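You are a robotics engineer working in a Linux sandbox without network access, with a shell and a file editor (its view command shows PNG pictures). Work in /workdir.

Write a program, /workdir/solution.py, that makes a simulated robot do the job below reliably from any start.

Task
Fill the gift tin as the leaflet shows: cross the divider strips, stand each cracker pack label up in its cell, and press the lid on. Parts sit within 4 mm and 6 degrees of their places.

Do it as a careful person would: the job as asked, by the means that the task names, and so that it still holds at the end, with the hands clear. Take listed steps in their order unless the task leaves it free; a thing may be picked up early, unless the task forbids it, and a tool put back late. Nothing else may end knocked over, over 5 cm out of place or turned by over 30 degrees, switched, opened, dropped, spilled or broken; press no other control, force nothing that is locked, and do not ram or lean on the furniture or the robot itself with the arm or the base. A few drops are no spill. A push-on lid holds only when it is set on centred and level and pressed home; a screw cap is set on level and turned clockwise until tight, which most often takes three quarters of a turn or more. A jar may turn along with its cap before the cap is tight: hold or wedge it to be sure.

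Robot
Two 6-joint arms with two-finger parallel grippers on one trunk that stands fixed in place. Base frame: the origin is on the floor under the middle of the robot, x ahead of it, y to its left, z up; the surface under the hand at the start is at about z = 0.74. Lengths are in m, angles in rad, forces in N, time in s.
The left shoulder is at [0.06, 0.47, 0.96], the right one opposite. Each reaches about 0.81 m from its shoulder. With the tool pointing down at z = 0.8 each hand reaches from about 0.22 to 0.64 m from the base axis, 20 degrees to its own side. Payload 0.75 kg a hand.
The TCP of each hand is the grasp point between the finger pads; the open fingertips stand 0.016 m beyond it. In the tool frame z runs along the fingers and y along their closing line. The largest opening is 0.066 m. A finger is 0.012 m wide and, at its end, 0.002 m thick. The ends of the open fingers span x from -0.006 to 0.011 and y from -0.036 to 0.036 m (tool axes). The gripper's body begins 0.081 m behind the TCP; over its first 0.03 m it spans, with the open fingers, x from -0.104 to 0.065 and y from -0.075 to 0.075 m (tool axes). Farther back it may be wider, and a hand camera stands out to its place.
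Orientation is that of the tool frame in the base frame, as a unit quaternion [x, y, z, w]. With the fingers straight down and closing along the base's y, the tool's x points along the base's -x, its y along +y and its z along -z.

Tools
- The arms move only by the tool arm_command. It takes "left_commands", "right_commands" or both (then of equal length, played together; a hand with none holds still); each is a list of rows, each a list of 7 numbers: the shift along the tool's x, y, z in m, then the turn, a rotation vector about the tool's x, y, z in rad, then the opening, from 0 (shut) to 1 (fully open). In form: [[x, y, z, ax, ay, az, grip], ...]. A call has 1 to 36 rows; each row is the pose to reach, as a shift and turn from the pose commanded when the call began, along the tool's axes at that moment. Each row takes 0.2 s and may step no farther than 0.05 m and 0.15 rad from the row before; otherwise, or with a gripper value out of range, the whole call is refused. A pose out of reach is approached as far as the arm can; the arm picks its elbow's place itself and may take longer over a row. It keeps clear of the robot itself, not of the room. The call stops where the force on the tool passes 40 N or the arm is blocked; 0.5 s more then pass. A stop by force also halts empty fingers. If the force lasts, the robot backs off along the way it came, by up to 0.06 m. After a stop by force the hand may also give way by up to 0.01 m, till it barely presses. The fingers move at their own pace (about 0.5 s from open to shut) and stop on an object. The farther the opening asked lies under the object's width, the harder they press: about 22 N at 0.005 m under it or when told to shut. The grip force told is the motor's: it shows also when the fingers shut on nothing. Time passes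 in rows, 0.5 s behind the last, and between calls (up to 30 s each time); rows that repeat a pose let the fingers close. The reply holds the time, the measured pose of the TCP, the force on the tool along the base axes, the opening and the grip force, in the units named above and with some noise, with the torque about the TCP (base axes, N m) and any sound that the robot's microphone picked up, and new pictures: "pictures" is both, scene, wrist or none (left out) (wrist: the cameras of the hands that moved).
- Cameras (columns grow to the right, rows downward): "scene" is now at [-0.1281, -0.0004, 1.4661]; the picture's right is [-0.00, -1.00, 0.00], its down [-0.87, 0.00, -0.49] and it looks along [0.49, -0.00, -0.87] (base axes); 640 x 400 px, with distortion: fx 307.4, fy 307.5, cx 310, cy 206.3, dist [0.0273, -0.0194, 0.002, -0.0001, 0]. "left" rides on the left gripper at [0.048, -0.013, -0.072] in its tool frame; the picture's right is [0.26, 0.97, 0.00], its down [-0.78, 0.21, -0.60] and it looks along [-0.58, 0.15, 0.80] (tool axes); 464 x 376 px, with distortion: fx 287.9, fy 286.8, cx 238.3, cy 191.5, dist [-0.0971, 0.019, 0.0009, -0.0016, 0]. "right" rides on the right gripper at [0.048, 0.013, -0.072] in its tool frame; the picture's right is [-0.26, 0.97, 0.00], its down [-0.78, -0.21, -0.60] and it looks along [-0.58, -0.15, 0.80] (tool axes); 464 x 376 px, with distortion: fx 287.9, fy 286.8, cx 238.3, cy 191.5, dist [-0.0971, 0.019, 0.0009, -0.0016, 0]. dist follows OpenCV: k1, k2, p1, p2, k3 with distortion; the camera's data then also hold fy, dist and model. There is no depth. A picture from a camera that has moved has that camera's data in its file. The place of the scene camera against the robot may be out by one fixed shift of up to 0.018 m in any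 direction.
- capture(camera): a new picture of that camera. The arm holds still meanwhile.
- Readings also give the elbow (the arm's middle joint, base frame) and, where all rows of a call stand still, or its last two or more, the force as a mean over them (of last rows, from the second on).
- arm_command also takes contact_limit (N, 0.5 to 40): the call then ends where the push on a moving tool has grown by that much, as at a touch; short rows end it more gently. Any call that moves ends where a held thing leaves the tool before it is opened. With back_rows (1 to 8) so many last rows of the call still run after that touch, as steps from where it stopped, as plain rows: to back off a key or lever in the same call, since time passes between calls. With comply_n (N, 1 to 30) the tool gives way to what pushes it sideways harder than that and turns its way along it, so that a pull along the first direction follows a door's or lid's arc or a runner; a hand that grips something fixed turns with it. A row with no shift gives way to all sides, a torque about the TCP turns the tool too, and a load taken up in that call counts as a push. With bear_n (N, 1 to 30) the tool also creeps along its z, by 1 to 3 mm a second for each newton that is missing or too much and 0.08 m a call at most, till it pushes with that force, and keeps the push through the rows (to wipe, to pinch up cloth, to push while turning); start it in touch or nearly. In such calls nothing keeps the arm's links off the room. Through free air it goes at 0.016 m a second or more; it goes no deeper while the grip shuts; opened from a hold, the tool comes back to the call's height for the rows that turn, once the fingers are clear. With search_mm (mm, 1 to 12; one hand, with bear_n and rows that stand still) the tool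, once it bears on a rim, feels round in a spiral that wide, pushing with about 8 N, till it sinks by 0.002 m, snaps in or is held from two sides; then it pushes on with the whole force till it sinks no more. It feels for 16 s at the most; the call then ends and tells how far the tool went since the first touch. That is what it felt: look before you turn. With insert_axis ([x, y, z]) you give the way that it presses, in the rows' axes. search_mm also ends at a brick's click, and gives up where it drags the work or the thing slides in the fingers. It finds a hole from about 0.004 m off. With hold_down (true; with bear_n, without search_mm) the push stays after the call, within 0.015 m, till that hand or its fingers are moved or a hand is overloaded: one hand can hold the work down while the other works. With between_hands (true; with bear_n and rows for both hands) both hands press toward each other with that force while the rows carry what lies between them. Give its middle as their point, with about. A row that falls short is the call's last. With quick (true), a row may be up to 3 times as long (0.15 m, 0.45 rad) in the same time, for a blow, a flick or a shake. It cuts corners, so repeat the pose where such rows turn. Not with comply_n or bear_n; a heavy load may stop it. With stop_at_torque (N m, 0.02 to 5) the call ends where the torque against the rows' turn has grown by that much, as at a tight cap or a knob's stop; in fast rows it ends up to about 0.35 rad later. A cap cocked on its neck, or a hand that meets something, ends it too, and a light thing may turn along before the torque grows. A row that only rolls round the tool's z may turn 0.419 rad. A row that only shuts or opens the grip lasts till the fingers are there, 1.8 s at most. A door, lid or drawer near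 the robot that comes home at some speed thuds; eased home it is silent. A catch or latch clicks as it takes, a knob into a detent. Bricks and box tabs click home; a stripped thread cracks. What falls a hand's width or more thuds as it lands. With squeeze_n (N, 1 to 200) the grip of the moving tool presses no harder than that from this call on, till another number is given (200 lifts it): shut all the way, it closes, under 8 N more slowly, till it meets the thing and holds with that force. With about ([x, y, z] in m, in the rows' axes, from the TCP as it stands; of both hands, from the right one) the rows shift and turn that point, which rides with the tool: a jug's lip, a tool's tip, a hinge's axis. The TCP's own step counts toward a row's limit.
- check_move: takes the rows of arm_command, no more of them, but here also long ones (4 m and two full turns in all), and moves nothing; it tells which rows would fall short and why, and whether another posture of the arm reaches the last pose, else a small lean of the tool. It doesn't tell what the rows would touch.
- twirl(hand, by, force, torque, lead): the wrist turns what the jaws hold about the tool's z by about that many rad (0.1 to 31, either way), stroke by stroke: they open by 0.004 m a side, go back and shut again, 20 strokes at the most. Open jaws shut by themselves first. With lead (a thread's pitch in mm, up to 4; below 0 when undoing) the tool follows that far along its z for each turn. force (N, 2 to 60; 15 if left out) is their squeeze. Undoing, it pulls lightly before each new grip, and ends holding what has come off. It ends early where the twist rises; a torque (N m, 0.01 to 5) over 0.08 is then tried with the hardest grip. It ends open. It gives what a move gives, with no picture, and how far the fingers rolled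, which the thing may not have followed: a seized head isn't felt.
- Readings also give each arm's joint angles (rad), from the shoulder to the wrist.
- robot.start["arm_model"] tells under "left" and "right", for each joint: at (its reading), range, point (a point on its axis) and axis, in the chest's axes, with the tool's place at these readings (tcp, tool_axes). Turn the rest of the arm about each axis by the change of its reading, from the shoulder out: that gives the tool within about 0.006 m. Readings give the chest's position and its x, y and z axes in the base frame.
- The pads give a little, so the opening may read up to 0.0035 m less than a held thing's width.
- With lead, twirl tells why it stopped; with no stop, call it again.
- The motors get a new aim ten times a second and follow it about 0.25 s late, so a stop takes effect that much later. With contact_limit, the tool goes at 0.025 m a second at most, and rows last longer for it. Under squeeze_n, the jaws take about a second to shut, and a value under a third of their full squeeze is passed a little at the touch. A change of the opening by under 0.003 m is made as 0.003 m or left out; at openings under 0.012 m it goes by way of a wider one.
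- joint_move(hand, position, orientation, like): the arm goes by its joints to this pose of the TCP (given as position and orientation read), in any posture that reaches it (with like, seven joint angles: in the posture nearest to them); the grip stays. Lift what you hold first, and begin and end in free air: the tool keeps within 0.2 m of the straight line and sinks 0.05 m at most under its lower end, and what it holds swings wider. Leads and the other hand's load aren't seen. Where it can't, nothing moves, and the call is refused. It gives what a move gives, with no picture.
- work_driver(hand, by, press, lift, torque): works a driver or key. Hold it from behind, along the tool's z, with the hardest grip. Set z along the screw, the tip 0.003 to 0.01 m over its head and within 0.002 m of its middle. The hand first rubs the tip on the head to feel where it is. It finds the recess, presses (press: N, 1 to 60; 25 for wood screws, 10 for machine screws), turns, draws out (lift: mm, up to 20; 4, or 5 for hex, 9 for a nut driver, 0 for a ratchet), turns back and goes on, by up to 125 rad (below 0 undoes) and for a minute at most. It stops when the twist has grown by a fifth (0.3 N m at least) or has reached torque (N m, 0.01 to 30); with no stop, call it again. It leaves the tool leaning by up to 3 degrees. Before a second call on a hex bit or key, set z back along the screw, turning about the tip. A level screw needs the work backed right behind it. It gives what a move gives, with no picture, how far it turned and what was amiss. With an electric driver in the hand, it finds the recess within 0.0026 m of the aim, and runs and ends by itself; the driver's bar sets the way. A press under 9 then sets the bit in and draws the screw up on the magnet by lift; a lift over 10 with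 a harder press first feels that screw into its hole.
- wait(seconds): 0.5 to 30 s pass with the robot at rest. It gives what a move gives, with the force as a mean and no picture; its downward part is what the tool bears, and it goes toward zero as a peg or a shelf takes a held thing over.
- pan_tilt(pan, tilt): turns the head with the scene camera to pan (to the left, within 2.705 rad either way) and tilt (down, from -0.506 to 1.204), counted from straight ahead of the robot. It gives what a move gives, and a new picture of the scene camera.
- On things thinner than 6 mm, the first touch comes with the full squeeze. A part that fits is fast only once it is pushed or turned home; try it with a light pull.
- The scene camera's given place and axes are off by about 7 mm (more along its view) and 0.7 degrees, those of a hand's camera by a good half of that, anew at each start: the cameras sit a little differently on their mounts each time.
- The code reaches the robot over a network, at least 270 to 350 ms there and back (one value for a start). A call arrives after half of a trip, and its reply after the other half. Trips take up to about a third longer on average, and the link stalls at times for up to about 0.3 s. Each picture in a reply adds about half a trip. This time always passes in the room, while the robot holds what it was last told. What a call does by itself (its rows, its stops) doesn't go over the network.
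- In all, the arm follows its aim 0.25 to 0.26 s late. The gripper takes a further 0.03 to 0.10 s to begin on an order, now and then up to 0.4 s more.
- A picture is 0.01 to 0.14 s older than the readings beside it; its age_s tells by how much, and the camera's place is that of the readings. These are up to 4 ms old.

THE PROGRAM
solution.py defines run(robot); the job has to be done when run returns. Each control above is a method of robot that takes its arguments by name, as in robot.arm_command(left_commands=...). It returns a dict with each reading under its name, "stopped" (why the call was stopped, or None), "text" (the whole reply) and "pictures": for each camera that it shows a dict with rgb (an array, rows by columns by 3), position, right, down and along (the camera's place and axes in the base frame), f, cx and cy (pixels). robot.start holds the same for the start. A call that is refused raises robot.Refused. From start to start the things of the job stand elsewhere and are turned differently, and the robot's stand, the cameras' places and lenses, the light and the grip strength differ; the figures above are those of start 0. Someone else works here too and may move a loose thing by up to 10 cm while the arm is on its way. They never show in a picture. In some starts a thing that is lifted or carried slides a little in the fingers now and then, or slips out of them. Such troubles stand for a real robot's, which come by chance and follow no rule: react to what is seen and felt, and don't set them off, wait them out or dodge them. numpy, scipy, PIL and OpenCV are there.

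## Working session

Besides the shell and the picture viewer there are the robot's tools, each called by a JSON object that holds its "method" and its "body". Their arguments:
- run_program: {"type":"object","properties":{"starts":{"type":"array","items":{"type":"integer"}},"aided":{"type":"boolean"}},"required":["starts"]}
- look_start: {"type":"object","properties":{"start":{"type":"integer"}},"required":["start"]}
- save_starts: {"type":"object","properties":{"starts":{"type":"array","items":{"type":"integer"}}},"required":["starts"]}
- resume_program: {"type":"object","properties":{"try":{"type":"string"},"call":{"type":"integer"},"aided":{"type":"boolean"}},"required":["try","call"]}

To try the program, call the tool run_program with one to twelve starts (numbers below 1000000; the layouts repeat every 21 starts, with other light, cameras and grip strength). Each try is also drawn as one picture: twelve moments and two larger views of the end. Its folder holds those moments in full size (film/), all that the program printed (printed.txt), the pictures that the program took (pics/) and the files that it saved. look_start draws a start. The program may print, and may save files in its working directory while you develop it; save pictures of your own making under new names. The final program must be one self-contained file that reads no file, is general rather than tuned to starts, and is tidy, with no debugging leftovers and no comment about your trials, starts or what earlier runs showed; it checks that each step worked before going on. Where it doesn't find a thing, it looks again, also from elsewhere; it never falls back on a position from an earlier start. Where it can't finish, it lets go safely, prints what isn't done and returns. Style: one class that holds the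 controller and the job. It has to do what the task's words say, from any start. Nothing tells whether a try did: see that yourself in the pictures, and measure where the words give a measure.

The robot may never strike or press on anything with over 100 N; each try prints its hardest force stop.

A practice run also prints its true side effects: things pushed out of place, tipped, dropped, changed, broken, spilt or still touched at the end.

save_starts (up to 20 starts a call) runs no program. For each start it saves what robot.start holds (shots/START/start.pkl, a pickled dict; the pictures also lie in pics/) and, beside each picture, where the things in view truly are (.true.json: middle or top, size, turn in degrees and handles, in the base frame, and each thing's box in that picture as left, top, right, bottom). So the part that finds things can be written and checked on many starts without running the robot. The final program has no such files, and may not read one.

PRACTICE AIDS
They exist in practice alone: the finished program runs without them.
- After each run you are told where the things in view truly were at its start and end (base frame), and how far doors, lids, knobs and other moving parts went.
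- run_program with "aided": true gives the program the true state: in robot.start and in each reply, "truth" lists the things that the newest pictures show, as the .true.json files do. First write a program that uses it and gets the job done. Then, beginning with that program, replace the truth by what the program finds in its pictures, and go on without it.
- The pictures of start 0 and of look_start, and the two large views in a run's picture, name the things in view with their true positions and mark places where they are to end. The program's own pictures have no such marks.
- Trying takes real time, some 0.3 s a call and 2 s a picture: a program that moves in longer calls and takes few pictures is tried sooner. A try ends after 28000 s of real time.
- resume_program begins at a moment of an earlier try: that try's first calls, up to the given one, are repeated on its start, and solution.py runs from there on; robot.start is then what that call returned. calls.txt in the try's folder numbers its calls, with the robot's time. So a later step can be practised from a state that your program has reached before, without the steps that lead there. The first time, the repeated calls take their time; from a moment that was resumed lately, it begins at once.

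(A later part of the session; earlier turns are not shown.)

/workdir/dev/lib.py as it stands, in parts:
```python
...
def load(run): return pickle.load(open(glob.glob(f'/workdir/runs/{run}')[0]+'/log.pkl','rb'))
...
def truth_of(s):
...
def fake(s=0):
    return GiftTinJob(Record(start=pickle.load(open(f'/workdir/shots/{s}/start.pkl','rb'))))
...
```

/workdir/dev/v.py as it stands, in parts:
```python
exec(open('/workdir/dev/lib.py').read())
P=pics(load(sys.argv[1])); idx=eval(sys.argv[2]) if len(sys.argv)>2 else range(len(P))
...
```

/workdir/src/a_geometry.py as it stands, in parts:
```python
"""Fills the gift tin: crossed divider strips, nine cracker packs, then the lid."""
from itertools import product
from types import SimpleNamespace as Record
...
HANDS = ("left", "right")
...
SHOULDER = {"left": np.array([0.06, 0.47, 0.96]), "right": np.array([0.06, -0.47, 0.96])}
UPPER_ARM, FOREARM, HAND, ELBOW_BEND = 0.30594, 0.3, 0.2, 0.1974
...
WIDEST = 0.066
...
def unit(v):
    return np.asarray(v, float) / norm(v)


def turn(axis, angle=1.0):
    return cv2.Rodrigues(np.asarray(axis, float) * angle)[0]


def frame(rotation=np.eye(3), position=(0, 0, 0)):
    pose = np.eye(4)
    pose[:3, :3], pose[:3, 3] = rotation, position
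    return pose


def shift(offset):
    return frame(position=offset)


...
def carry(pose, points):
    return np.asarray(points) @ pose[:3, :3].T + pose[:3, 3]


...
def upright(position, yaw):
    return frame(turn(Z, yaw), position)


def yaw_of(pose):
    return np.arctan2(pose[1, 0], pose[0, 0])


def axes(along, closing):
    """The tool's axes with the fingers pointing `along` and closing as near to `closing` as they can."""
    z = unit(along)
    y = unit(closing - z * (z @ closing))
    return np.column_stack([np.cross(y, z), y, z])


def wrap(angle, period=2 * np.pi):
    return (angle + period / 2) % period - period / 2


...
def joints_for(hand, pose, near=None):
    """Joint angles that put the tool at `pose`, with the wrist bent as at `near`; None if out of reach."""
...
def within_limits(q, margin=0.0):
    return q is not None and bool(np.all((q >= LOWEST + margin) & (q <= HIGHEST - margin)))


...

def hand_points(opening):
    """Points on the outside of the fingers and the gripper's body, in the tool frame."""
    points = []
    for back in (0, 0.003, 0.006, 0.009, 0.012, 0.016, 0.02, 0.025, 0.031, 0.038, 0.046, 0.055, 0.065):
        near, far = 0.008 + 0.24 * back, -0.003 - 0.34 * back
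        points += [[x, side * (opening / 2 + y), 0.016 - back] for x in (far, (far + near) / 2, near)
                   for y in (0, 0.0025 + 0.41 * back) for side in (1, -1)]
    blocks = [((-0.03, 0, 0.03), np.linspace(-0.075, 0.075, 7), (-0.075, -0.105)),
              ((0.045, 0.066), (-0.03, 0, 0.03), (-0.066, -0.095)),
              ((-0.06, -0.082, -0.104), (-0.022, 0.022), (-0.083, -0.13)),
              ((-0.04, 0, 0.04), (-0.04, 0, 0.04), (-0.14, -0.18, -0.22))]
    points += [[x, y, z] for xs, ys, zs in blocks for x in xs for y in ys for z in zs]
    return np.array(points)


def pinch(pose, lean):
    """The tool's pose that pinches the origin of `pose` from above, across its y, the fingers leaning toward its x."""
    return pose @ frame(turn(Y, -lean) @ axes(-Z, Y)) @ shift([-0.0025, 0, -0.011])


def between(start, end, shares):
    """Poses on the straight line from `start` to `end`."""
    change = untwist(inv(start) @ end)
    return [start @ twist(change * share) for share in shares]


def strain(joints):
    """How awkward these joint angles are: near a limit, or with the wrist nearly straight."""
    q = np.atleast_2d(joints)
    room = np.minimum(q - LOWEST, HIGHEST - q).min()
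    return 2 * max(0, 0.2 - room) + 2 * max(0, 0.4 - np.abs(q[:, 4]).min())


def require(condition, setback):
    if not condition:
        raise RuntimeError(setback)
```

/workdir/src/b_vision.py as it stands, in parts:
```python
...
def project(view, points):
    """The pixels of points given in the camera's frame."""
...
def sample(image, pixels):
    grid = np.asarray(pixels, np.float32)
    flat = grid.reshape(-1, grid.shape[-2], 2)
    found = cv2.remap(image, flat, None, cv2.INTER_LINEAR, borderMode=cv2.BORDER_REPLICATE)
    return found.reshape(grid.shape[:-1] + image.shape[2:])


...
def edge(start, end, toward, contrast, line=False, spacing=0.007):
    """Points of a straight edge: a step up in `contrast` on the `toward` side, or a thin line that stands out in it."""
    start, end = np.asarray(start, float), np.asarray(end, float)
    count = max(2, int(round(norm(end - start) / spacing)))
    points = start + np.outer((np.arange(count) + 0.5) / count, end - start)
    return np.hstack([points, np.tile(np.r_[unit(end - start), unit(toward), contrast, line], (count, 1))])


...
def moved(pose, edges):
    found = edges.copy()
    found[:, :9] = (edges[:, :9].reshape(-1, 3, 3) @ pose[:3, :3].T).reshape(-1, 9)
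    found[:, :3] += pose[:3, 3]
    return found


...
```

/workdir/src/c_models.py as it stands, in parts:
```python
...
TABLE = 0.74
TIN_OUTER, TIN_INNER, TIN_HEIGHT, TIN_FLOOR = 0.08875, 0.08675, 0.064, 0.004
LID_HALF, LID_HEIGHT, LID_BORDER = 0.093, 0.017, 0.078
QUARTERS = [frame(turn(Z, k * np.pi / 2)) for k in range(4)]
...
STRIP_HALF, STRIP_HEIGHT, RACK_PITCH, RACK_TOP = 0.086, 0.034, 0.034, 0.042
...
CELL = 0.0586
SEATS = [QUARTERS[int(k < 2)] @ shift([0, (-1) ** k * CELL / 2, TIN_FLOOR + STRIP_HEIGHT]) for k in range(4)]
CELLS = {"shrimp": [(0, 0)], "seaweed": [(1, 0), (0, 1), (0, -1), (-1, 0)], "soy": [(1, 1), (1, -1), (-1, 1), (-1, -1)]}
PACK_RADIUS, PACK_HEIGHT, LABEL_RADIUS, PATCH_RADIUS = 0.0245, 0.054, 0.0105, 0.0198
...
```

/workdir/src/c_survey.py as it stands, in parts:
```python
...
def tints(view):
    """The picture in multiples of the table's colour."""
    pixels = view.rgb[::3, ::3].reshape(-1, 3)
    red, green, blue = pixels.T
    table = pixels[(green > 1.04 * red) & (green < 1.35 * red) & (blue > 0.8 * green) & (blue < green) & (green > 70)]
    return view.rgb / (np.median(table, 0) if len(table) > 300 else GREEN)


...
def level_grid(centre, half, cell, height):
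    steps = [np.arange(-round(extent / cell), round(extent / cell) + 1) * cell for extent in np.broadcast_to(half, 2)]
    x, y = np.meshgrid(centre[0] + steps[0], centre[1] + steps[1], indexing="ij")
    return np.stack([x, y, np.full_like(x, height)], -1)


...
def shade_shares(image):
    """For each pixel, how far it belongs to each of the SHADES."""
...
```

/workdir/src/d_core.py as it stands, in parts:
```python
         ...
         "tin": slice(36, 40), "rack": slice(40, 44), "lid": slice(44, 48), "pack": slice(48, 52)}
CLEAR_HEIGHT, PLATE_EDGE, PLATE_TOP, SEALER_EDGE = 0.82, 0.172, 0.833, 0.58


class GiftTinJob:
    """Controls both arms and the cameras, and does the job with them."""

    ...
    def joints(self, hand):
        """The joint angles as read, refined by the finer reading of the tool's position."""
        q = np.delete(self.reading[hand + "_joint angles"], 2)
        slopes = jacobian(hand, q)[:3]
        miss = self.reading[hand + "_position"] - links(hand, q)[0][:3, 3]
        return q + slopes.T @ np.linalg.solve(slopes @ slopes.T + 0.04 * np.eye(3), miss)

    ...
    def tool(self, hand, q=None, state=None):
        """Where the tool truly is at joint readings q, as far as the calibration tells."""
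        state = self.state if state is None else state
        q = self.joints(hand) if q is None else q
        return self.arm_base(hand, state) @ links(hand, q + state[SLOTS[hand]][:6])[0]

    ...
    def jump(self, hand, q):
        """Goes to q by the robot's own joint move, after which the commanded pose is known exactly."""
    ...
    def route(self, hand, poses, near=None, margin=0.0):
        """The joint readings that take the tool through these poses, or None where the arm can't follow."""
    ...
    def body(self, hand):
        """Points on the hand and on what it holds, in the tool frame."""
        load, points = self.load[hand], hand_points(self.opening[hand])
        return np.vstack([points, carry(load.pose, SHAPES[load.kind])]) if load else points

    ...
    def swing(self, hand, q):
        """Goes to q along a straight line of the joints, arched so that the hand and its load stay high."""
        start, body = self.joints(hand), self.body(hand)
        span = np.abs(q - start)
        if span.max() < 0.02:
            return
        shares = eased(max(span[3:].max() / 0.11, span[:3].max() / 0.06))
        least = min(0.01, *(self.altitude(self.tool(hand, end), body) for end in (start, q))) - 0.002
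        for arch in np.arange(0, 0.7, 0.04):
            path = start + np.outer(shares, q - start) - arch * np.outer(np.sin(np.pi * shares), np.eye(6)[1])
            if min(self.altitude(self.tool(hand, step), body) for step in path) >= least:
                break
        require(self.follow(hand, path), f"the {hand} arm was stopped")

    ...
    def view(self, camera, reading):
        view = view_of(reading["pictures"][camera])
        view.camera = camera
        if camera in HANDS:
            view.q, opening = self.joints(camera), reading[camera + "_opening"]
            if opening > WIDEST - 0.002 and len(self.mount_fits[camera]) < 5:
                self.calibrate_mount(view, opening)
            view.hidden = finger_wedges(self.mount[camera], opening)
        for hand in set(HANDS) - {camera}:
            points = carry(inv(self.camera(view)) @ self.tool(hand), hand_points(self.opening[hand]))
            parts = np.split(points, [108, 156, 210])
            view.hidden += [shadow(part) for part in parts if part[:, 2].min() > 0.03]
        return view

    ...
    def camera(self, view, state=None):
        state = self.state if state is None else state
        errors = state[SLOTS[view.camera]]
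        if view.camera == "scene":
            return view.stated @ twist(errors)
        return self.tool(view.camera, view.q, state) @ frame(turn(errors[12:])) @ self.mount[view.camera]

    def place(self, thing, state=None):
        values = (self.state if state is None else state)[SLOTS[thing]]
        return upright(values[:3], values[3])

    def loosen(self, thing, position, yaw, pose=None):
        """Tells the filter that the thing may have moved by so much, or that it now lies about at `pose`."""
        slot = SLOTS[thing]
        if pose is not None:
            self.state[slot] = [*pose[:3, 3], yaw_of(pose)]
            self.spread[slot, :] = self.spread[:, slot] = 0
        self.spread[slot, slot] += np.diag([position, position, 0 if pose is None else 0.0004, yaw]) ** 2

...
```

```bash
cd /workdir && python3 - <<'E'
s=open('src/a_geometry.py').read()
a=s.index('def hand_points(opening):'); b=s.index('def pinch(')
s=s[:a]+'''def hand_parts(opening):
    """Points on the outside of the fingers, the rail, the camera, the motor and the wrist, in the tool frame."""
    fingers = []
    for back in (0, 0.003, 0.006, 0.009, 0.012, 0.016, 0.02, 0.025, 0.031, 0.038, 0.046, 0.055, 0.065):
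        near, far = 0.008 + 0.24 * back, -0.003 - 0.34 * back
        fingers += [[x, side * (opening / 2 + y), 0.016 - back] for x in (far, (far + near) / 2, near)
                    for y in (0, 0.0025 + 0.41 * back) for side in (1, -1)]
    blocks = [((-0.03, 0, 0.03), np.linspace(-0.075, 0.075, 7), (-0.075, -0.105)),
              ((0.045, 0.066), (-0.03, 0, 0.03), (-0.066, -0.095)),
              ((-0.06, -0.082, -0.104), (-0.022, 0.022), (-0.083, -0.13)),
              ((-0.04, 0, 0.04), (-0.04, 0, 0.04), (-0.14, -0.18, -0.22))]
    return [np.array(fingers)] + [np.array(list(product(*block))) for block in blocks]


@cache
def hand_points(opening):
    return np.vstack(hand_parts(opening))


'''+s[b:]
s=s.replace("from itertools import product","from functools import cache\nfrom itertools import product")
s=s.replace('''def between(''','''def raised(pose, height):
    return shift(height * Z) @ pose


def hover(pose):
    """Where the tool waits and looks before it goes down to `pose`."""
    return shift(0.045 * Z - 0.04 * pose[:3, 2]) @ pose


def between(''')
open('src/a_geometry.py','w').write(s)
s=open('src/d_core.py').read()
s=s.replace('''            points = carry(inv(self.camera(view)) @ self.tool(hand), hand_points(self.opening[hand]))
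            parts = np.split(points, [108, 156, 210])
''','''            parts = [carry(inv(self.camera(view)) @ self.tool(hand), part) for part in hand_parts(reading[hand + "_opening"])]
''')
s=s.replace('''load, points = self.load[hand], hand_points(self.opening[hand])''','''load, points = self.load[hand], hand_points(WIDEST)''')
s=s.replace('''        start, body = self.joints(hand), self.body(hand)
        span = np.abs(q - start)
''','''        require(q is not None, f"the {hand} arm can't reach its goal")
        lift = np.eye(6)[1]
        if self.joints(hand)[4] * q[4] < 0:
            self.swing(hand, self.joints(hand) - 0.3 * lift)
            self.jump(hand, q - 0.35 * lift)
        start, body = self.joints(hand), self.body(hand)
        span = np.abs(q - start)
''').replace("np.outer(np.sin(np.pi * shares), np.eye(6)[1])","np.outer(np.sin(np.pi * shares), lift)")
open('src/d_core.py','w').write(s)

s=open('src/c_models.py').read()
s+='''

def lid_hold(quarter, flip, pitch):
    """The tool's pose (lid's frame) with one finger on the top and the other 7 mm in under the skirt."""
    along, up = turn(Y, -pitch) @ -X, turn(Y, -pitch) @ Z
    gap = LID_HEIGHT / np.cos(pitch) + 0.007 * np.tan(pitch)
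    return QUARTERS[quarter] @ frame(axes(along, flip * up), [LID_HALF, 0, -LID_HEIGHT] + up * gap / 2 - 0.009 * along)


def lid_hooked(quarter, slope, overshoot=0.0, height=0.0):
    """The lid's pose (tin's frame) with the side at `quarter` lifted and the far side down over the rim."""
    hinge = shift([-TIN_OUTER - overshoot, 0, TIN_HEIGHT + 0.003 + height])
    return QUARTERS[quarter] @ hinge @ frame(turn(Y, -slope)) @ shift([TIN_OUTER, 0, 0])
'''
open('src/c_models.py','w').write(s)
E
cat > src/e_plan.py <<'E'

    # Planning.

    def pack_tops(self, tin, but=None):
        loose = [pack.top for pack in self.packs if pack is not but]
        return loose + [self.cell_top(cell, tin) for cell in self.filled]

    def cell_top(self, cell, tin):
        return carry(tin, [cell[0] * CELL, cell[1] * CELL, TIN_FLOOR + PACK_HEIGHT])

    def headroom(self, poses, opening, margin, tin=None, tops=(), lid=True, rack=True):
        """How far the hand at these poses stays above all that stands within `margin` of it."""
        hand = hand_points(opening)
        points = np.vstack([carry(pose, hand) for pose in poses])
        margin = np.tile(margin + 0.012 * (hand[:, 2] < -0.06), len(poses))

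        def gap(pose, half):
            return (np.abs(carry(inv(pose), points)[:, :2]) - half).max(1)

        zones = [(points[:, 0] - PLATE_EDGE, PLATE_TOP - TABLE), (SEALER_EDGE - points[:, 1], 0.1),
                 (0.33 - points[:, 1], 0.026), (gap(self.block, BLOCK_HALF), 0.06)]
        zones += [(norm(points[:, :2] - top[:2], axis=1) - PACK_RADIUS, top[2] - TABLE) for top in tops]
        if rack:
            zones.append((gap(self.place("rack"), RACK_HALF), RACK_TOP if self.racked else 0.02))
        if lid:
            zones.append((gap(self.place("lid"), LID_HALF), TIN_HEIGHT))
        if tin is not None:
            zones.append((np.maximum(gap(tin, TIN_OUTER), -gap(tin, TIN_INNER)), TIN_HEIGHT))
        return (points[:, 2] - TABLE - np.max([(gaps < margin) * height for gaps, height in zones], 0)).min()

    def strip_pose(self, strip):
        return self.place("rack") @ shift([0, (1.5 - strip) * RACK_PITCH, RACK_TOP])

    def plan_seat(self, held, seat, tin):
        """Which way round the right hand best sets a strip, held at `held`, into its seat."""
        plans = []
        for half_turn in QUARTERS[::2]:
            pose = tin @ SEATS[seat] @ half_turn @ inv(held)
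            path = self.route("right", [raised(pose, 0.085), pose])
            if path is not None and path[:, 4].min() > 0 and self.headroom([pose], 0.014, 0.003, tin) > 0.004:
                plans.append(Record(cost=strain(path) + 0.02 * abs(path[0, 5]), seat=SEATS[seat] @ half_turn))
        return min(plans, key=lambda plan: plan.cost, default=None)

    def plan_strip(self, strip, seat, tin):
        """How the right hand holds a strip so that it reaches both the rack and the seat."""
        best = None
        choices = product((0, 0.012, -0.012, 0.047, -0.047), np.arange(-6, 7) * 0.1, (0, np.pi))
        for offset, lean, heading in sorted(choices, key=lambda choice: 8 * abs(choice[0]) + abs(choice[1])):
            cost = 8 * abs(offset) + abs(lean)
            if best and cost > best.cost:
                break
            hold = pinch(upright([offset, 0, -0.007], heading), lean)
            pose = self.strip_pose(strip) @ hold
            path = self.route("right", [hover(pose), pose, raised(pose, 0.08)])
            ending = path is not None and path[:, 4].min() > 0 and self.plan_seat(inv(hold), seat, tin)
            if ending and self.headroom([pose], 0.024, 0.004, tin, self.pack_tops(tin), rack=False) > 0.004:
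                cost += strain(path) + ending.cost + 0.02 * abs(path[0, 5])
                if not best or cost < best.cost:
                    best = Record(cost=cost, hold=hold)
        return best

    def pack_grips(self, top, hands, tin, tops, steepest=1.0):
        """The ways to take a pack whose top is at `top`, easiest first."""
        for lean in sorted(np.arange(-9, 10) * 0.11, key=lambda lean: abs(lean) + 0.3 * max(0, lean - 0.3)):
            grips = []
            for hand, heading in product(hands if abs(lean) <= steepest else (), np.arange(24) * np.pi / 12):
                hold = pinch(shift(-PACK_GRIP_DEPTH * Z), lean)
                pose = upright(top, heading) @ hold
                if norm(pose[:3, 3] - HAND * pose[:3, 2] - SHOULDER[hand]) > UPPER_ARM + FOREARM:
                    continue
                path = self.route(hand, [hover(pose), pose, raised(pose, PACK_LIFT)], margin=0.05)
                if path is None or path[:, 4].min() < 0.2:
                    continue
                margin = next((m for m in (0.014, 0.006) if self.headroom([pose], WIDEST, m, tin, tops) > 0.005), None)
                if margin:
                    cost = abs(lean) + strain(path) + 0.03 * abs(path[0, 5]) + 0.2 * (margin < 0.01)
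                    grips.append(Record(cost=cost, hand=hand, heading=heading, hold=hold, lean=lean))
            for hand in hands:
                yield from sorted((grip for grip in grips if grip.hand == hand), key=lambda grip: grip.cost)[:1]

    def plan_drop(self, hand, held, top, tin, tops):
        """How the hand stands a pack, held at `held`, with its top at `top`, and from how high it lets go."""
        plans = []
        for heading in yaw_of(tin) + np.arange(16) * np.pi / 8:
            pose = upright(top, heading) @ inv(held)
            path = self.route(hand, [raised(pose, PACK_LIFT), pose], margin=0.04)
            if path is not None and path[:, 4].min() > 0.2:
                height = max(0.001, 0.0015 - self.headroom([pose], PACK_RELEASE, 0.002, tin, tops))
                cost = 40 * height + strain(path) + 0.03 * abs(path[0, 5])
                if height < 0.018:
                    plans.append(Record(cost=cost, heading=heading, height=height))
        return min(plans, key=lambda plan: plan.cost, default=None)

    def plan_pack(self, top, cells, hands, tin, tops):
        """The best grip with which a pack goes straight from `top` into one of these cells."""
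        best = None
        for grip in self.pack_grips(top, hands, tin, tops, steepest=0.6):
            if best and abs(grip.lean) > best.cost:
                break
            for cell in cells if grip.lean < 0.4 else ():
                drop = self.plan_drop(grip.hand, inv(grip.hold), self.cell_top(cell, tin), tin, tops)
                if drop and (not best or grip.cost + 0.3 * drop.cost < best.cost):
                    best = Record(cost=grip.cost + 0.3 * drop.cost, grip=grip, cell=cell)
        return best

    def bare_table(self, spot):
        """Whether the last picture from the head shows nothing but the table around this spot."""
        grid = level_grid(spot, 0.04, 0.008, TABLE)
        colours = sample(tints(self.scene), project(self.scene, carry(inv(self.camera(self.scene)), grid)))
        return shade_shares(colours)[..., 0].mean() > 0.93

    def plan_aside(self, pack, hands, way):
        """A grip and a free spot, off the tin's `way`, from which the pack is easy to put into the tin later."""
        tops = self.pack_tops(way[0], but=pack)
        spots = level_grid((0.4, 0), (0.15, 0.48), 0.03, pack.top[2]).reshape(-1, 3)
        room = np.min([(np.abs(carry(inv(pose), spots)[:, :2]) - half).max(1) for pose, half in
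                       [(pose, TIN_OUTER) for pose in way] + [(self.place("rack"), RACK_HALF), (self.place("lid"), LID_HALF)]]
                      + [norm(spots[:, :2] - top[:2], axis=1) - PACK_RADIUS for top in tops + [pack.top]], 0)
        costs = norm(spots[:, :2] - [0.3, 0.3], axis=1) - 2 * np.minimum(room, 0.075)
        spots = [spot for spot in spots[np.argsort(costs)][room[np.argsort(costs)] > 0.05] if self.bare_table(spot)]
        for grip in self.pack_grips(pack.top, hands, way[0], tops):
            for spot in spots:
                drop = self.plan_drop(grip.hand, inv(grip.hold), spot, way[0], tops)
                if drop and drop.height < 0.002 and self.plan_pack(spot, self.open_cells(pack.flavour), HANDS, way[-1], tops):
                    return Record(grip=grip, spot=spot)
        return None

    def in_the_way(self, poses, opening, but=None):
        """The loose packs that the hand would touch at these poses."""
        return [pack for pack in self.packs if pack is not but and self.headroom(poses, opening, 0.008, None, [pack.top]) < 0.004]

    def plan_cover(self, held, near, tin):
        """From which side the right hand, coming from the joint angles `near`, hooks the lid held at `held` over the tin."""
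        plans, start = [], self.tool("right", near)
        for quarter in range(4):
            end = tin @ lid_hooked(quarter, LID_SLOPE) @ inv(held)
            away = shift(-0.03 * unit(end[:3, 2] * [1, 1, 0])) @ end
            high = raised(end, LID_CARRY - end[2, 3])
            poses = between(start, high, np.linspace(0, 1, 12)) + [end, away, raised(away, 0.08)]
            path = self.route("right", poses, near, 0.03)
            if path is not None and np.abs(path[:, 4]).min() > 0.2 and \
                    self.headroom([end, away], 0.026, 0.004, lid=False) > 0.004:
                plans.append(Record(cost=strain(path) + 0.1 * np.abs(path[0] - path[-1]).sum(), quarter=quarter))
        return min(plans, key=lambda plan: plan.cost, default=None)

    def plan_lid(self, tin):
        """By which edge, and with which bend of the wrist, the right hand takes the lid to the tin."""
        plans, lid = [], self.place("lid")
        for quarter, flip, roll in product(range(4), (1, -1), (0, 1.6, -1.6)):
            pose, level = lid @ lid_hold(quarter, flip, LID_PITCH), lid @ lid_hold(quarter, flip, LID_SLOPE)
            away = shift(-0.03 * unit(pose[:3, 2] * [1, 1, 0])) @ pose
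            poses = [raised(away, 0.09), away, pose, raised(pose, 0.03), raised(level, LID_CARRY - level[2, 3])]
            path = self.route("right", poses, roll * np.eye(6)[3], 0.03)
            if path is None or np.abs(path[:, 4]).min() < 0.2 or self.headroom([pose, away], 0.045, 0.004, tin, lid=False) < -0.004:
                continue
            ending = self.plan_cover(inv(lid_hold(0, flip, 0)), path[-1], tin)
            if ending:
                plans.append(Record(cost=strain(path) + ending.cost, quarter=quarter, flip=flip, start=path[0]))
        return min(plans, key=lambda plan: plan.cost, default=None)

    def workable(self, tin):
        """Whether all that is left to do can be done with the tin standing there."""
        cells = [cell for flavour in CELLS for cell in self.open_cells(flavour)]
        holds = [inv(pinch(shift(-PACK_GRIP_DEPTH * Z), lean)) for lean in (0.11, 0.22)]
        strips = [max(self.racked, key=lambda strip: norm(self.strip_pose(strip)[:3, 3] - SHOULDER["right"]))] if self.racked else []
        for strip, seat in product(strips, range(self.seated, 4)):
            plan = self.plan_strip(strip, seat, tin)
            if not plan or plan.cost > 0.9:
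                return False
        return all(any(self.plan_drop("left", held, self.cell_top(cell, tin), tin, []) for held in holds)
                   for cell in cells) and bool(self.plan_lid(tin))

    def tin_room(self, tin):
        """The gap between the tin at this pose and the rack, the lid or the robot's plate."""
        rim = carry(tin, np.vstack([moved(quarter, edge([TIN_OUTER, -0.09, 0], [TIN_OUTER, 0.09, 0], X, Z))[:, :3]
                                    for quarter in QUARTERS]))
        gaps = [(np.abs(carry(inv(self.place(thing)), rim)[:, :2]) - half).max(1).min()
                for thing, half in (("rack", RACK_HALF), ("lid", LID_HALF))]
        return min(*gaps, rim[:, 0].min() - PLATE_EDGE)

    def plan_drag(self, way, hands):
        """By which wall a hand draws the tin along `way`, and which packs have to go first."""
        plans = []
        for hand, quarter, offset, lean, heading in product(hands, QUARTERS, (0, 0.05, -0.05), np.arange(-3, 4) * 0.18, (1, -1)):
            hold = quarter @ pinch(upright([TIN_OUTER - 0.001, offset, TIN_HEIGHT - 0.011], heading * np.pi / 2), lean)
            poses = [tin @ hold for tin in way]
            path = self.route(hand, [hover(poses[0])] + poses + [hover(poses[-1])], margin=0.05)
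            if path is not None and path[:, 4].min() > 0.2 and self.headroom(poses, 0.024, 0.006) > 0.005:
                swept = [pack for pack in self.packs if min(
                    norm(np.maximum(np.abs(carry(inv(tin), pack.top)[:2]) - TIN_OUTER, 0)) for tin in way[1:]) < PACK_RADIUS + 0.014]
                swept += [pack for pack in self.in_the_way(poses, 0.024) if not any(pack is other for other in swept)]
                plans.append(Record(cost=abs(lean) + 3 * abs(offset) + strain(path) + len(swept), hand=hand, hold=hold, blocking=swept))
        return min(plans, key=lambda plan: plan.cost, default=None)

    def plan_way(self):
        """Poses along which the tin comes to a spot where both hands can work in it."""
        tin = self.place("tin")
        least = min(0.015, self.tin_room(tin) - 0.002)
        spots = product(np.arange(0.29, 0.36, 0.02), np.arange(-0.05, 0.14, 0.02), (0, 0.17, -0.17))
        for x, y, yaw in sorted(spots, key=lambda spot: norm(np.subtract(spot, (0.3, 0.01, 0)) * [1, 1, 0.2])):
            goal = upright([x, y, TABLE], yaw)
            if self.tin_room(goal) < 0.02:
                continue
            for bulge in (0, 0.03, 0.06, -0.03):
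                way = [shift(bulge * np.sin(np.pi * share) * Y) @ between(tin, goal, [share])[0] for share in np.linspace(0, 1, 13)]
                if min(map(self.tin_room, way)) >= least:
                    if self.workable(goal):
                        return way
                    break
        return None

    def open_cells(self, flavour):
        return [cell for cell in CELLS[flavour] if cell not in self.filled]
E
python3 - <<'E'
s=open('/workdir/src/d_core.py').read()
s=s.replace('''0.172, 0.833, 0.58
''','''0.172, 0.833, 0.58
BLOCK_HALF, RACK_HALF = 0.045, np.array([STRIP_HALF, 0.062])
PACK_GRIP_DEPTH, PACK_LIFT, PACK_RELEASE, PACK_SQUEEZE = 0.006, 0.078, 0.0535, 12
LID_PITCH, LID_SLOPE, LID_CARRY = 0.3, 0.12, 0.895
''')
open('/workdir/src/d_core.py','w').write(s)
s=open('/workdir/dev/lib.py').read()
s+='''
def staged(s):
    j=fake(s); tr=truth_of(s)
    for k,n,z in (('tin','gift',TABLE),('lid','tin lid',.803)):
        t=[t for t in tr if n in t['name']][0]; j.loosen(k,.01,.04,upright([*t['centre'][:2],z],wrap(np.radians(t['yaw']),np.pi/2)))
    t=[t for t in tr if 'divider' in t['name']]; j.loosen('rack',.01,.04,upright([*np.mean([x['centre'] for x in t],0)[:2],TABLE],wrap(np.radians(t[0]['yaw']),np.pi)))
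    j.block=j.place('lid'); j.packs=[Record(flavour=t['name'].split()[0],top=np.array([*t['centre'][:2],.794])) for t in tr if 'pack' in t['name']]
    j.bare_table=lambda spot: not(spot[0]>.35 and spot[1]>.36)
    return j
'''
open('/workdir/dev/lib.py','w').write(s)
E
cat > tmp/t1.py <<'E'
exec(open('dev/lib.py').read()); import time
for s in eval(sys.argv[1]):
    j=staged(s); t0=time.time(); w=j.workable(j.place('tin')); way=j.plan_way(); t1=time.time()
    if not way: print(s,'NO WAY',len(j.packs),t1-t0); continue
    d=j.plan_drag(way,HANDS); L=j.plan_lid(way[-1])
    print(s,w,way[-1][:2,3],round(yaw_of(way[-1]),2),'drag',d and (d.hand,round(d.cost,2),len(d.blocking)),'strips',[round(j.plan_strip(k,k,way[-1]).cost,2) for k in range(4)],'lid',L.quarter,L.flip,round(L.cost,2),L.start[3:],round(t1-t0,1),round(time.time()-t1,1),flush=True)
E
timeout 550 python3 tmp/t1.py "range(21)"
```

```text
0 False [0.29 0.01] 0.0 drag ('left', np.float64(2.15), 2) strips [np.float64(0.12), np.float64(0.02), np.float64(0.03), np.float64(0.03)] lid 3 1 0.24 [-1.99 -1.41  1.94] 0.2 0.4
1 False [0.29 0.01] 0.0 drag ('left', np.float64(1.0), 1) strips [np.float64(0.25), np.float64(0.12), np.float64(0.03), np.float64(0.03)] lid 3 1 0.37 [ 0.98  1.69 -0.93] 0.2 0.4
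2 False [0.29 0.01] 0.0 drag ('left', np.float64(1.15), 1) strips [np.float64(0.12), np.float64(0.02), np.float64(0.03), np.float64(0.03)] lid 3 1 0.72 [ 1.05  1.82 -0.66] 0.2 0.5
3 NO WAY 9 8.680954217910767
4 False [0.29 0.01] 0.0 drag ('right', np.float64(3.0), 3) strips [np.float64(0.02), np.float64(0.02), np.float64(0.03), np.float64(0.03)] lid 3 1 0.47 [ 0.99  1.78 -0.8 ] 0.1 0.3
5 False [0.29 0.01] -0.0 drag ('left', np.float64(0.0), 0) strips [np.float64(0.02), np.float64(0.02), np.float64(0.03), np.float64(0.03)] lid 3 1 1.16 [ 0.75  2.07 -0.91] 0.1 1.1
6 False [0.31 0.01] -0.17 drag ('left', np.float64(1.15), 1) strips [np.float64(0.02), np.float64(0.02), np.float64(0.04), np.float64(0.03)] lid 3 1 0.37 [ 1.09  1.54 -1.  ] 0.7 0.6
7 NO WAY 9 8.424646854400635
8 False [0.29 0.01] 0.0 drag ('right', np.float64(2.0), 2) strips [np.float64(0.02), np.float64(0.02), np.float64(0.03), np.float64(0.03)] lid 3 1 0.4 [ 0.88  1.75 -0.99] 0.2 0.4
9 False [0.29 0.01] 0.0 drag ('right', np.float64(2.0), 2) strips [np.float64(0.09), np.float64(0.02), np.float64(0.03), np.float64(0.03)] lid 2 1 0.21 [ 0.06 -1.04  1.56] 0.2 0.5
10 False [0.29 0.07] 0.0 drag ('right', np.float64(5.0), 5) strips [np.float64(0.11), np.float64(0.22), np.float64(0.76), np.float64(0.03)] lid 3 1 1.08 [ 0.89  2.02 -0.77] 3.7 0.5
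11 False [0.29 0.01] -0.0 drag ('right', np.float64(3.15), 3) strips [np.float64(0.12), np.float64(0.06), np.float64(0.03), np.float64(0.6)] lid 2 1 0.23 [-0.33 -1.11  1.63] 0.2 0.3
12 False [0.29 0.05] 0.0 drag ('left', np.float64(2.0), 2) strips [np.float64(0.02), np.float64(0.13), np.float64(0.36), np.float64(0.04)] lid 2 1 0.24 [ 0.79 -1.01  1.31] 0.3 0.4
13 False [0.29 0.03] 0.0 drag ('left', np.float64(1.0), 1) strips [np.float64(0.02), np.float64(0.02), np.float64(0.12), np.float64(0.03)] lid 3 1 0.34 [ 0.95  1.65 -1.02] 0.3 0.6
14 NO WAY 9 8.445132493972778
15 False [0.29 0.01] 0.0 drag ('right', np.float64(2.33), 2) strips [np.float64(0.12), np.float64(0.03), np.float64(0.03), np.float64(0.03)] lid 3 1 0.37 [ 1.07  1.62 -0.88] 0.1 0.1
16 NO WAY 9 1.3201863765716553
17 False [0.29 0.01] 0.0 drag ('right', np.float64(1.0), 1) strips [np.float64(0.11), np.float64(0.03), np.float64(0.04), np.float64(0.04)] lid 3 1 0.59 [ 0.9   1.91 -0.83] 0.2 0.6
18 False [0.29 0.01] 0.0 drag ('left', np.float64(0.15), 0) strips [np.float64(0.28), np.float64(0.13), np.float64(0.04), np.float64(0.03)] lid 3 1 0.33 [ 1.29  1.42 -0.78] 0.2 0.5
19 False [0.29 0.01] 0.0 drag ('right', np.float64(1.0), 1) strips [np.float64(0.01), np.float64(0.01), np.float64(0.03), np.float64(0.02)] lid 3 1 0.3 [ 1.21  1.45 -0.99] 0.2 0.5
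20 False [0.29 0.01] -0.0 drag ('right', np.float64(3.0), 3) strips [np.float64(0.02), np.float64(0.02), np.float64(0.04), np.float64(0.03)] lid 2 1 0.22 [-0.17 -1.05  1.61] 0.2 0.5
```

```bash
cd /workdir && cat > tmp/t2.py <<'E'
exec(open('dev/lib.py').read())
tin=upright([.29,.01,TABLE],0)
for s in (3,7,14,5,10):
    j=staged(s); lid=j.place('lid'); print(s,lid[:2,3],round(yaw_of(lid),2))
    for quarter, flip, roll in product(range(4), (1, -1), (0, 3)):
        pose, level = lid @ lid_hold(quarter, flip, LID_PITCH), lid @ lid_hold(quarter, flip, LID_SLOPE)
        away = shift(-0.03 * unit(pose[:3, 2] * [1, 1, 0])) @ pose
        poses = [raised(away, 0.09), away, pose, raised(pose, 0.03), raised(level, LID_CARRY - level[2, 3])]
        Q=[joints_for('right',p,roll*np.eye(6)[3]) for p in poses]
        if Q[2] is not None and within_limits(Q[2],-.25): print('  ',quarter,flip,[int(within_limits(q,.03)) for q in Q],Q[2],Q[4],round(j.headroom([pose, away], 0.045, 0.004, tin, lid=False),3))
E
python3 tmp/t2.py
```

```text
3 [ 0.43 -0.49] 0.37
   1 1 [1, 1, 1, 1, 1] [ 0.75  0.76  2.01 -1.1   1.43 -1.92] [ 0.78  0.58  2.04 -1.15  1.67 -2.05] -0.033
   1 1 [1, 1, 1, 1, 1] [ 0.75  0.76  2.01  2.04 -1.43  1.22] [ 0.78  0.58  2.04  1.99 -1.67  1.09] -0.033
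   1 -1 [1, 1, 1, 1, 1] [ 0.75  0.76  2.01 -1.1   1.43  1.22] [ 0.78  0.58  2.04 -1.15  1.67  1.09] -0.033
   1 -1 [1, 1, 1, 1, 1] [ 0.75  0.76  2.01  2.04 -1.43 -1.92] [ 0.78  0.58  2.04  1.99 -1.67 -2.05] -0.033
   2 1 [1, 1, 1, 1, 1] [-0.93  0.72  2.7  -1.22 -1.36  1.29] [-0.99  0.36  2.8  -1.35 -1.45  1.55] -0.075
   2 1 [1, 1, 1, 1, 1] [-0.93  0.72  2.7   1.92  1.36 -1.85] [-0.99  0.36  2.8   1.79  1.45 -1.59] -0.075
   2 -1 [1, 1, 1, 1, 1] [-0.93  0.72  2.7  -1.22 -1.36 -1.85] [-0.99  0.36  2.8  -1.35 -1.45 -1.59] -0.075
   2 -1 [1, 1, 1, 1, 1] [-0.93  0.72  2.7   1.92  1.36  1.29] [-0.99  0.36  2.8   1.79  1.45  1.55] -0.075
   3 1 [0, 0, 0, 1, 0] [-0.56  1.19  0.95  0.72  2.08 -0.95] [-0.57  1.07  0.95  0.91  2.3  -0.77] 0.009
   3 -1 [0, 0, 0, 1, 0] [-0.56  1.19  0.95  0.72  2.08  2.19] [-0.57  1.07  0.95  0.91  2.3   2.37] 0.009
7 [ 0.51 -0.46] 0.1
   1 1 [1, 1, 1, 1, 1] [ 0.62  1.05  1.26 -1.    1.73 -2.28] [ 0.64  0.92  1.28 -1.14  1.92 -2.41] -0.033
   1 1 [0, 0, 1, 1, 0] [ 0.62  1.05  1.26  2.14 -1.73  0.86] [ 0.64  0.92  1.28  2.   -1.92  0.74] -0.033
   1 -1 [1, 1, 1, 1, 1] [ 0.62  1.05  1.26 -1.    1.73  0.86] [ 0.64  0.92  1.28 -1.14  1.92  0.74] -0.033
   1 -1 [0, 0, 1, 1, 0] [ 0.62  1.05  1.26  2.14 -1.73 -2.28] [ 0.64  0.92  1.28  2.   -1.92 -2.41] -0.033
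   2 1 [0, 1, 1, 1, 1] [-0.12  0.72  2.7  -0.22 -1.55  1.51] [-0.14  0.37  2.82 -0.24 -1.49  1.56] -0.008
   2 1 [0, 1, 0, 0, 1] [-0.12  0.72  2.7   2.93  1.55 -1.63] [-0.14  0.37  2.82  2.9   1.49 -1.58] -0.008
   2 -1 [0, 1, 1, 1, 1] [-0.12  0.72  2.7  -0.22 -1.55 -1.63] [-0.14  0.37  2.82 -0.24 -1.49 -1.58] -0.008
   2 -1 [0, 1, 0, 0, 1] [-0.12  0.72  2.7   2.93  1.55  1.51] [-0.14  0.37  2.82  2.9   1.49  1.56] -0.008
   3 1 [1, 0, 0, 1, 1] [-0.53  1.18  0.97  0.95  1.89 -0.78] [-0.54  1.06  0.99  1.13  2.07 -0.63] 0.009
   3 1 [0, 0, 0, 0, 0] [-0.53  1.18  0.97 -2.19 -1.89  2.37] [-0.54  1.06  0.99 -2.02 -2.07  2.51] 0.009
   3 -1 [1, 0, 0, 1, 1] [-0.53  1.18  0.97  0.95  1.89  2.37] [-0.54  1.06  0.99  1.13  2.07  2.51] 0.009
   3 -1 [0, 0, 0, 0, 0] [-0.53  1.18  0.97 -2.19 -1.89 -0.78] [-0.54  1.06  0.99 -2.02 -2.07 -0.63] 0.009
14 [ 0.51 -0.47] 0.12
   1 1 [1, 1, 1, 1, 1] [ 0.61  1.04  1.28 -1.02  1.7  -2.28] [ 0.63  0.91  1.3  -1.16  1.89 -2.4 ] -0.033
   1 1 [0, 0, 1, 1, 0] [ 0.61  1.04  1.28  2.12 -1.7   0.86] [ 0.63  0.91  1.3   1.98 -1.89  0.74] -0.033
   1 -1 [1, 1, 1, 1, 1] [ 0.61  1.04  1.28 -1.02  1.7   0.86] [ 0.63  0.91  1.3  -1.16  1.89  0.74] -0.033
   1 -1 [0, 0, 1, 1, 0] [ 0.61  1.04  1.28  2.12 -1.7  -2.28] [ 0.63  0.91  1.3   1.98 -1.89 -2.4 ] -0.033
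   2 1 [0, 1, 1, 1, 1] [-0.19  0.71  2.68 -0.3  -1.5   1.5 ] [-0.21  0.36  2.79 -0.33 -1.46  1.57] -0.008
   2 1 [0, 1, 1, 1, 1] [-0.19  0.71  2.68  2.85  1.5  -1.64] [-0.21  0.36  2.79  2.81  1.46 -1.57] -0.008
   2 -1 [0, 1, 1, 1, 1] [-0.19  0.71  2.68 -0.3  -1.5  -1.64] [-0.21  0.36  2.79 -0.33 -1.46 -1.57] -0.008
   2 -1 [0, 1, 1, 1, 1] [-0.19  0.71  2.68  2.85  1.5   1.5 ] [-0.21  0.36  2.79  2.81  1.46  1.57] -0.008
   3 1 [1, 0, 0, 1, 1] [-0.53  1.23  0.85  0.95  1.94 -0.73] [-0.54  1.11  0.87  1.15  2.11 -0.57] 0.009
   3 1 [0, 0, 0, 0, 0] [-0.53  1.23  0.85 -2.19 -1.94  2.41] [-0.54  1.11  0.87 -1.99 -2.11  2.57] 0.009
   3 -1 [1, 0, 0, 1, 1] [-0.53  1.23  0.85  0.95  1.94  2.41] [-0.54  1.11  0.87  1.15  2.11  2.57] 0.009
   3 -1 [0, 0, 0, 0, 0] [-0.53  1.23  0.85 -2.19 -1.94 -0.73] [-0.54  1.11  0.87 -1.99 -2.11 -0.57] 0.009
5 [ 0.39 -0.39] 0.51
   1 1 [1, 1, 1, 1, 1] [ 1.05  0.8   1.89 -0.96  1.52 -1.95] [ 1.07  0.63  1.92 -1.02  1.77 -2.07] -0.017
   1 1 [1, 1, 1, 1, 0] [ 1.05  0.8   1.89  2.19 -1.52  1.19] [ 1.07  0.63  1.92  2.12 -1.77  1.07] -0.017
   1 -1 [1, 1, 1, 1, 1] [ 1.05  0.8   1.89 -0.96  1.52  1.19] [ 1.07  0.63  1.92 -1.02  1.77  1.07] -0.008
   1 -1 [1, 1, 1, 1, 0] [ 1.05  0.8   1.89  2.19 -1.52 -1.95] [ 1.07  0.63  1.92  2.12 -1.77 -2.07] -0.008
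   3 1 [1, 1, 1, 1, 1] [-0.35  1.02  1.32  0.72  1.89 -1.05] [-0.36  0.89  1.33  0.86  2.13 -0.92] 0.009
   3 1 [0, 0, 0, 0, 0] [-0.35  1.02  1.32 -2.42 -1.89  2.09] [-0.36  0.89  1.33 -2.28 -2.13  2.22] 0.009
   3 -1 [1, 1, 1, 1, 1] [-0.35  1.02  1.32  0.72  1.89  2.09] [-0.36  0.89  1.33  0.86  2.13  2.22] 0.009
   3 -1 [0, 0, 0, 0, 0] [-0.35  1.02  1.32 -2.42 -1.89 -1.05] [-0.36  0.89  1.33 -2.28 -2.13 -0.92] 0.009
10 [ 0.46 -0.47] 0.14
   1 1 [1, 1, 1, 1, 1] [ 0.68  0.93  1.54 -0.96  1.65 -2.14] [ 0.7   0.79  1.56 -1.08  1.87 -2.26] -0.033
   1 1 [0, 1, 1, 1, 0] [ 0.68  0.93  1.54  2.18 -1.65  1.  ] [ 0.7   0.79  1.56  2.07 -1.87  0.89] -0.033
   1 -1 [1, 1, 1, 1, 1] [ 0.68  0.93  1.54 -0.96  1.65  1.  ] [ 0.7   0.79  1.56 -1.08  1.87  0.89] -0.033
   1 -1 [0, 1, 1, 1, 0] [ 0.68  0.93  1.54  2.18 -1.65 -2.14] [ 0.7   0.79  1.56  2.07 -1.87 -2.26] -0.033
   2 1 [0, 0, 1, 0, 0] [-0.3   0.81  2.81 -0.42 -1.71  1.37] None -0.032
   2 1 [0, 0, 1, 0, 0] [-0.3   0.81  2.81  2.72  1.71 -1.77] None -0.032
   2 -1 [0, 0, 1, 0, 0] [-0.3   0.81  2.81 -0.42 -1.71 -1.77] None -0.032
   2 -1 [0, 0, 1, 0, 0] [-0.3   0.81  2.81  2.72  1.71  1.37] None -0.032
   3 1 [1, 1, 1, 1, 1] [-0.57  1.08  1.18  0.86  1.86 -0.91] [-0.58  0.96  1.2   1.02  2.07 -0.77] 0.009
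   3 1 [0, 0, 0, 0, 0] [-0.57  1.08  1.18 -2.28 -1.86  2.23] [-0.58  0.96  1.2  -2.13 -2.07  2.37] 0.009
   3 -1 [1, 1, 1, 1, 1] [-0.57  1.08  1.18  0.86  1.86  2.23] [-0.58  0.96  1.2   1.02  2.07  2.37] 0.009
   3 -1 [0, 0, 0, 0, 0] [-0.57  1.08  1.18 -2.28 -1.86 -0.91] [-0.58  0.96  1.2  -2.13 -2.07 -0.77] 0.009
```

```bash
cd /workdir && python3 - <<'E'
s=open('src/c_models.py').read()
a=s.index('def lid_hold'); b=s.index('def lid_hooked')
s=s[:a]+'''def lid_hold(slant, flip, pitch):
    """The tool's pose (lid's frame) at the edge on its x, one finger on the top, the other 7 mm in under the skirt."""
    along, up = turn(Y, -pitch) @ -X, turn(Y, -pitch) @ Z
    gap = LID_HEIGHT / np.cos(pitch) + 0.007 * np.tan(pitch)
    return upright([LID_HALF, 0, -LID_HEIGHT], slant) @ frame(axes(along, flip * up), up * gap / 2 - 0.009 * along)


'''+s[b:]
open('src/c_models.py','w').write(s)
s=open('src/e_plan.py').read()
s=s.replace('''tops=(), lid=True, rack=True):
        """How far the hand at these poses stays above all that stands within `margin` of it."""
        hand = hand_points(opening)
''','''tops=(), rack=True):
        """How far the hand at these poses stays above all within `margin` of it; with no opening, but for its fingers."""
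        hand = hand_points(opening) if opening else np.vstack(hand_parts(0)[1:])
''')
s=s.replace('''(gap(self.block, BLOCK_HALF), 0.06)]''','''(gap(self.block, BLOCK_HALF), 0.06), (gap(self.place("lid"), LID_HALF), TIN_HEIGHT)]''')
s=s.replace('''        if lid:
            zones.append((gap(self.place("lid"), LID_HALF), TIN_HEIGHT))
''','')
s=s.replace('''tin=None, tops=(), rack=True):''','''tin=None, tops=(), rack=True, lid=True):''')
s=s.replace(''', (gap(self.place("lid"), LID_HALF), TIN_HEIGHT)]''',''']''').replace('''        if tin is not None:
            zones''','''        if lid:
            zones.append((gap(self.place("lid"), LID_HALF), TIN_HEIGHT))
        if tin is not None:
            zones''')
a=s.index('    def plan_cover'); b=s.index('    def workable')
s=s[:a]+'''    def plan_cover(self, held, near, tin):
        """From which side the right hand, coming from the joint angles `near`, hooks the lid held at `held` over the tin."""
        plans, start = [], self.tool("right", near)
        for quarter in range(4):
            end = tin @ lid_hooked(quarter, LID_SLOPE) @ inv(held)
            away = shift(0.025 * (tin @ QUARTERS[quarter])[:3, 0]) @ end
            poses = between(start, raised(end, LID_CARRY - end[2, 3]), np.linspace(0, 1, 12)) + [end, away, raised(away, 0.08)]
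            path = self.route("right", poses, near, 0.03)
            if path is not None and np.abs(path[:, 4]).min() > 0.2 and self.headroom([end, away], 0, 0.002, tin, lid=False) > 0.004:
                plans.append(Record(cost=strain(path) + 0.1 * np.abs(path[0] - path[-1]).sum(), quarter=quarter))
        return min(plans, key=lambda plan: plan.cost, default=None)

    def plan_lid(self, tin):
        """By which edge, and with which bend of the wrist, the right hand takes the lid to the tin."""
        plans = []
        for quarter, slant, flip, roll in product(QUARTERS, (0, 0.3, -0.3, 0.6, -0.6), (1, -1), (0, np.pi)):
            lid = self.place("lid") @ quarter
            pose, level = lid @ lid_hold(slant, flip, LID_PITCH), lid @ lid_hold(slant, flip, LID_SLOPE)
            away = shift(-0.03 * unit(pose[:3, 2] * [1, 1, 0])) @ pose
            poses = [raised(away, 0.09), away, pose, raised(pose, 0.03), raised(level, LID_CARRY - level[2, 3])]
            path = self.route("right", poses, roll * np.eye(6)[3], 0.03)
            if path is None or np.abs(path[:, 4]).min() < 0.2 or self.headroom([pose, away], 0, 0.002, tin) < 0.002:
                continue
            ending = self.plan_cover(inv(lid_hold(slant, flip, 0)), path[-1], tin)
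            if ending:
                cost = strain(path) + ending.cost + 0.4 * abs(slant) + 0.1 * (path[0, 4] < 0)
                plans.append(Record(cost=cost, quarter=quarter, slant=slant, flip=flip, start=path[0]))
        return min(plans, key=lambda plan: plan.cost, default=None)

'''+s[b:]
open('src/e_plan.py','w').write(s)
s=open('tmp/t1.py').read()
s=s.replace("L.quarter,","round(yaw_of(L.quarter),1),L.slant,").replace("[round(j.plan_strip(k,k,way[-1]).cost,2) for k in range(4)]","np.array([j.plan_strip(k,k,way[-1]).cost for k in range(4)])").replace("round(d.cost,2)","round(float(d.cost),2)")
open('tmp/t1.py','w').write(s)
E
timeout 550 python3 tmp/t1.py "range(21)"
```

```text
0 False [0.29 0.01] 0.0 drag ('left', 2.15, 2) strips [0.12 0.02 0.03 0.03] lid -1.6 0 1 0.24 [ 1.16  1.41 -1.2 ] 0.2 0.5
1 False [0.29 0.01] 0.0 drag ('left', 1.0, 1) strips [0.25 0.12 0.03 0.03] lid -1.6 0 1 0.37 [ 0.98  1.69 -0.93] 0.2 0.5
2 False [0.29 0.01] 0.0 drag ('left', 1.15, 1) strips [0.12 0.02 0.03 0.03] lid 3.1 0.6 1 0.56 [ 2.14  1.13 -1.35] 0.2 0.6
3 False [0.31 0.01] 0.0 drag ('right', 2.0, 2) strips [0.02 0.02 0.03 0.03] lid -1.6 -0.3 1 1.17 [ 0.88  2.   -0.8 ] 0.3 0.8
4 False [0.29 0.01] 0.0 drag ('right', 3.0, 3) strips [0.02 0.02 0.03 0.03] lid -1.6 0 1 0.47 [ 0.99  1.78 -0.8 ] 0.2 0.4
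5 False [0.29 0.01] -0.0 drag ('left', 0.0, 0) strips [0.02 0.02 0.03 0.03] lid -1.6 0 1 1.16 [ 0.75  2.07 -0.91] 0.2 1.2
6 False [0.31 0.01] -0.17 drag ('left', 1.15, 1) strips [0.02 0.02 0.04 0.03] lid -1.6 0 1 0.37 [ 1.09  1.54 -1.  ] 1.2 0.7
7 False [0.29 0.01] -0.0 drag ('right', 3.0, 3) strips [0.02 0.02 0.03 0.03] lid 3.1 0.6 -1 0.53 [1.66 1.23 1.9 ] 0.3 0.4
8 False [0.29 0.01] 0.0 drag ('right', 2.0, 2) strips [0.02 0.02 0.03 0.03] lid -1.6 0 1 0.4 [ 0.88  1.75 -0.99] 0.2 0.5
9 False [0.29 0.01] 0.0 drag ('right', 2.0, 2) strips [0.09 0.02 0.03 0.03] lid 3.1 0 1 0.32 [ 0.06 -1.04  1.56] 0.3 0.6
10 False [0.29 0.07] 0.0 drag ('right', 5.0, 5) strips [0.11 0.22 0.76 0.03] lid -1.6 0 1 1.08 [ 0.89  2.02 -0.77] 5.0 0.6
11 False [0.29 0.01] -0.0 drag ('right', 3.15, 3) strips [0.12 0.06 0.03 0.6 ] lid 3.1 0 1 0.33 [-0.33 -1.11  1.63] 0.3 0.4
12 False [0.31 0.03] 0.17 drag ('left', 2.0, 2) strips [0.03 0.12 0.17 0.03] lid -1.6 -0.3 1 0.48 [ 1.32  1.4  -0.7 ] 0.3 0.7
13 False [0.31 0.01] 0.0 drag ('left', 1.0, 1) strips [0.02 0.02 0.03 0.03] lid -1.6 -0.3 1 0.48 [ 1.13  1.48 -1.07] 0.4 1.1
14 False [0.29 0.01] -0.0 drag ('right', 2.0, 2) strips [0.02 0.02 0.03 0.03] lid 3.1 0.6 1 0.52 [ 1.61  1.24 -1.21] 0.2 0.6
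15 False [0.29 0.01] 0.0 drag ('right', 2.33, 2) strips [0.12 0.03 0.03 0.03] lid -1.6 0 1 0.37 [ 1.07  1.62 -0.88] 0.2 0.2
16 NO WAY 9 1.3421621322631836
17 False [0.29 0.01] 0.0 drag ('right', 1.0, 1) strips [0.11 0.03 0.04 0.04] lid -1.6 0 1 0.6 [ 0.9   1.91 -0.83] 0.2 0.7
18 False [0.29 0.01] 0.0 drag ('left', 0.15, 0) strips [0.28 0.13 0.04 0.03] lid -1.6 0 1 0.33 [ 1.29  1.42 -0.78] 0.3 0.6
19 False [0.29 0.01] 0.0 drag ('right', 1.0, 1) strips [0.01 0.01 0.03 0.02] lid -1.6 0 1 0.3 [ 1.21  1.45 -0.99] 0.2 0.6
20 False [0.29 0.01] -0.0 drag ('right', 3.0, 3) strips [0.02 0.02 0.04 0.03] lid 3.1 0 1 0.32 [-0.17 -1.05  1.61] 0.3 0.7
```

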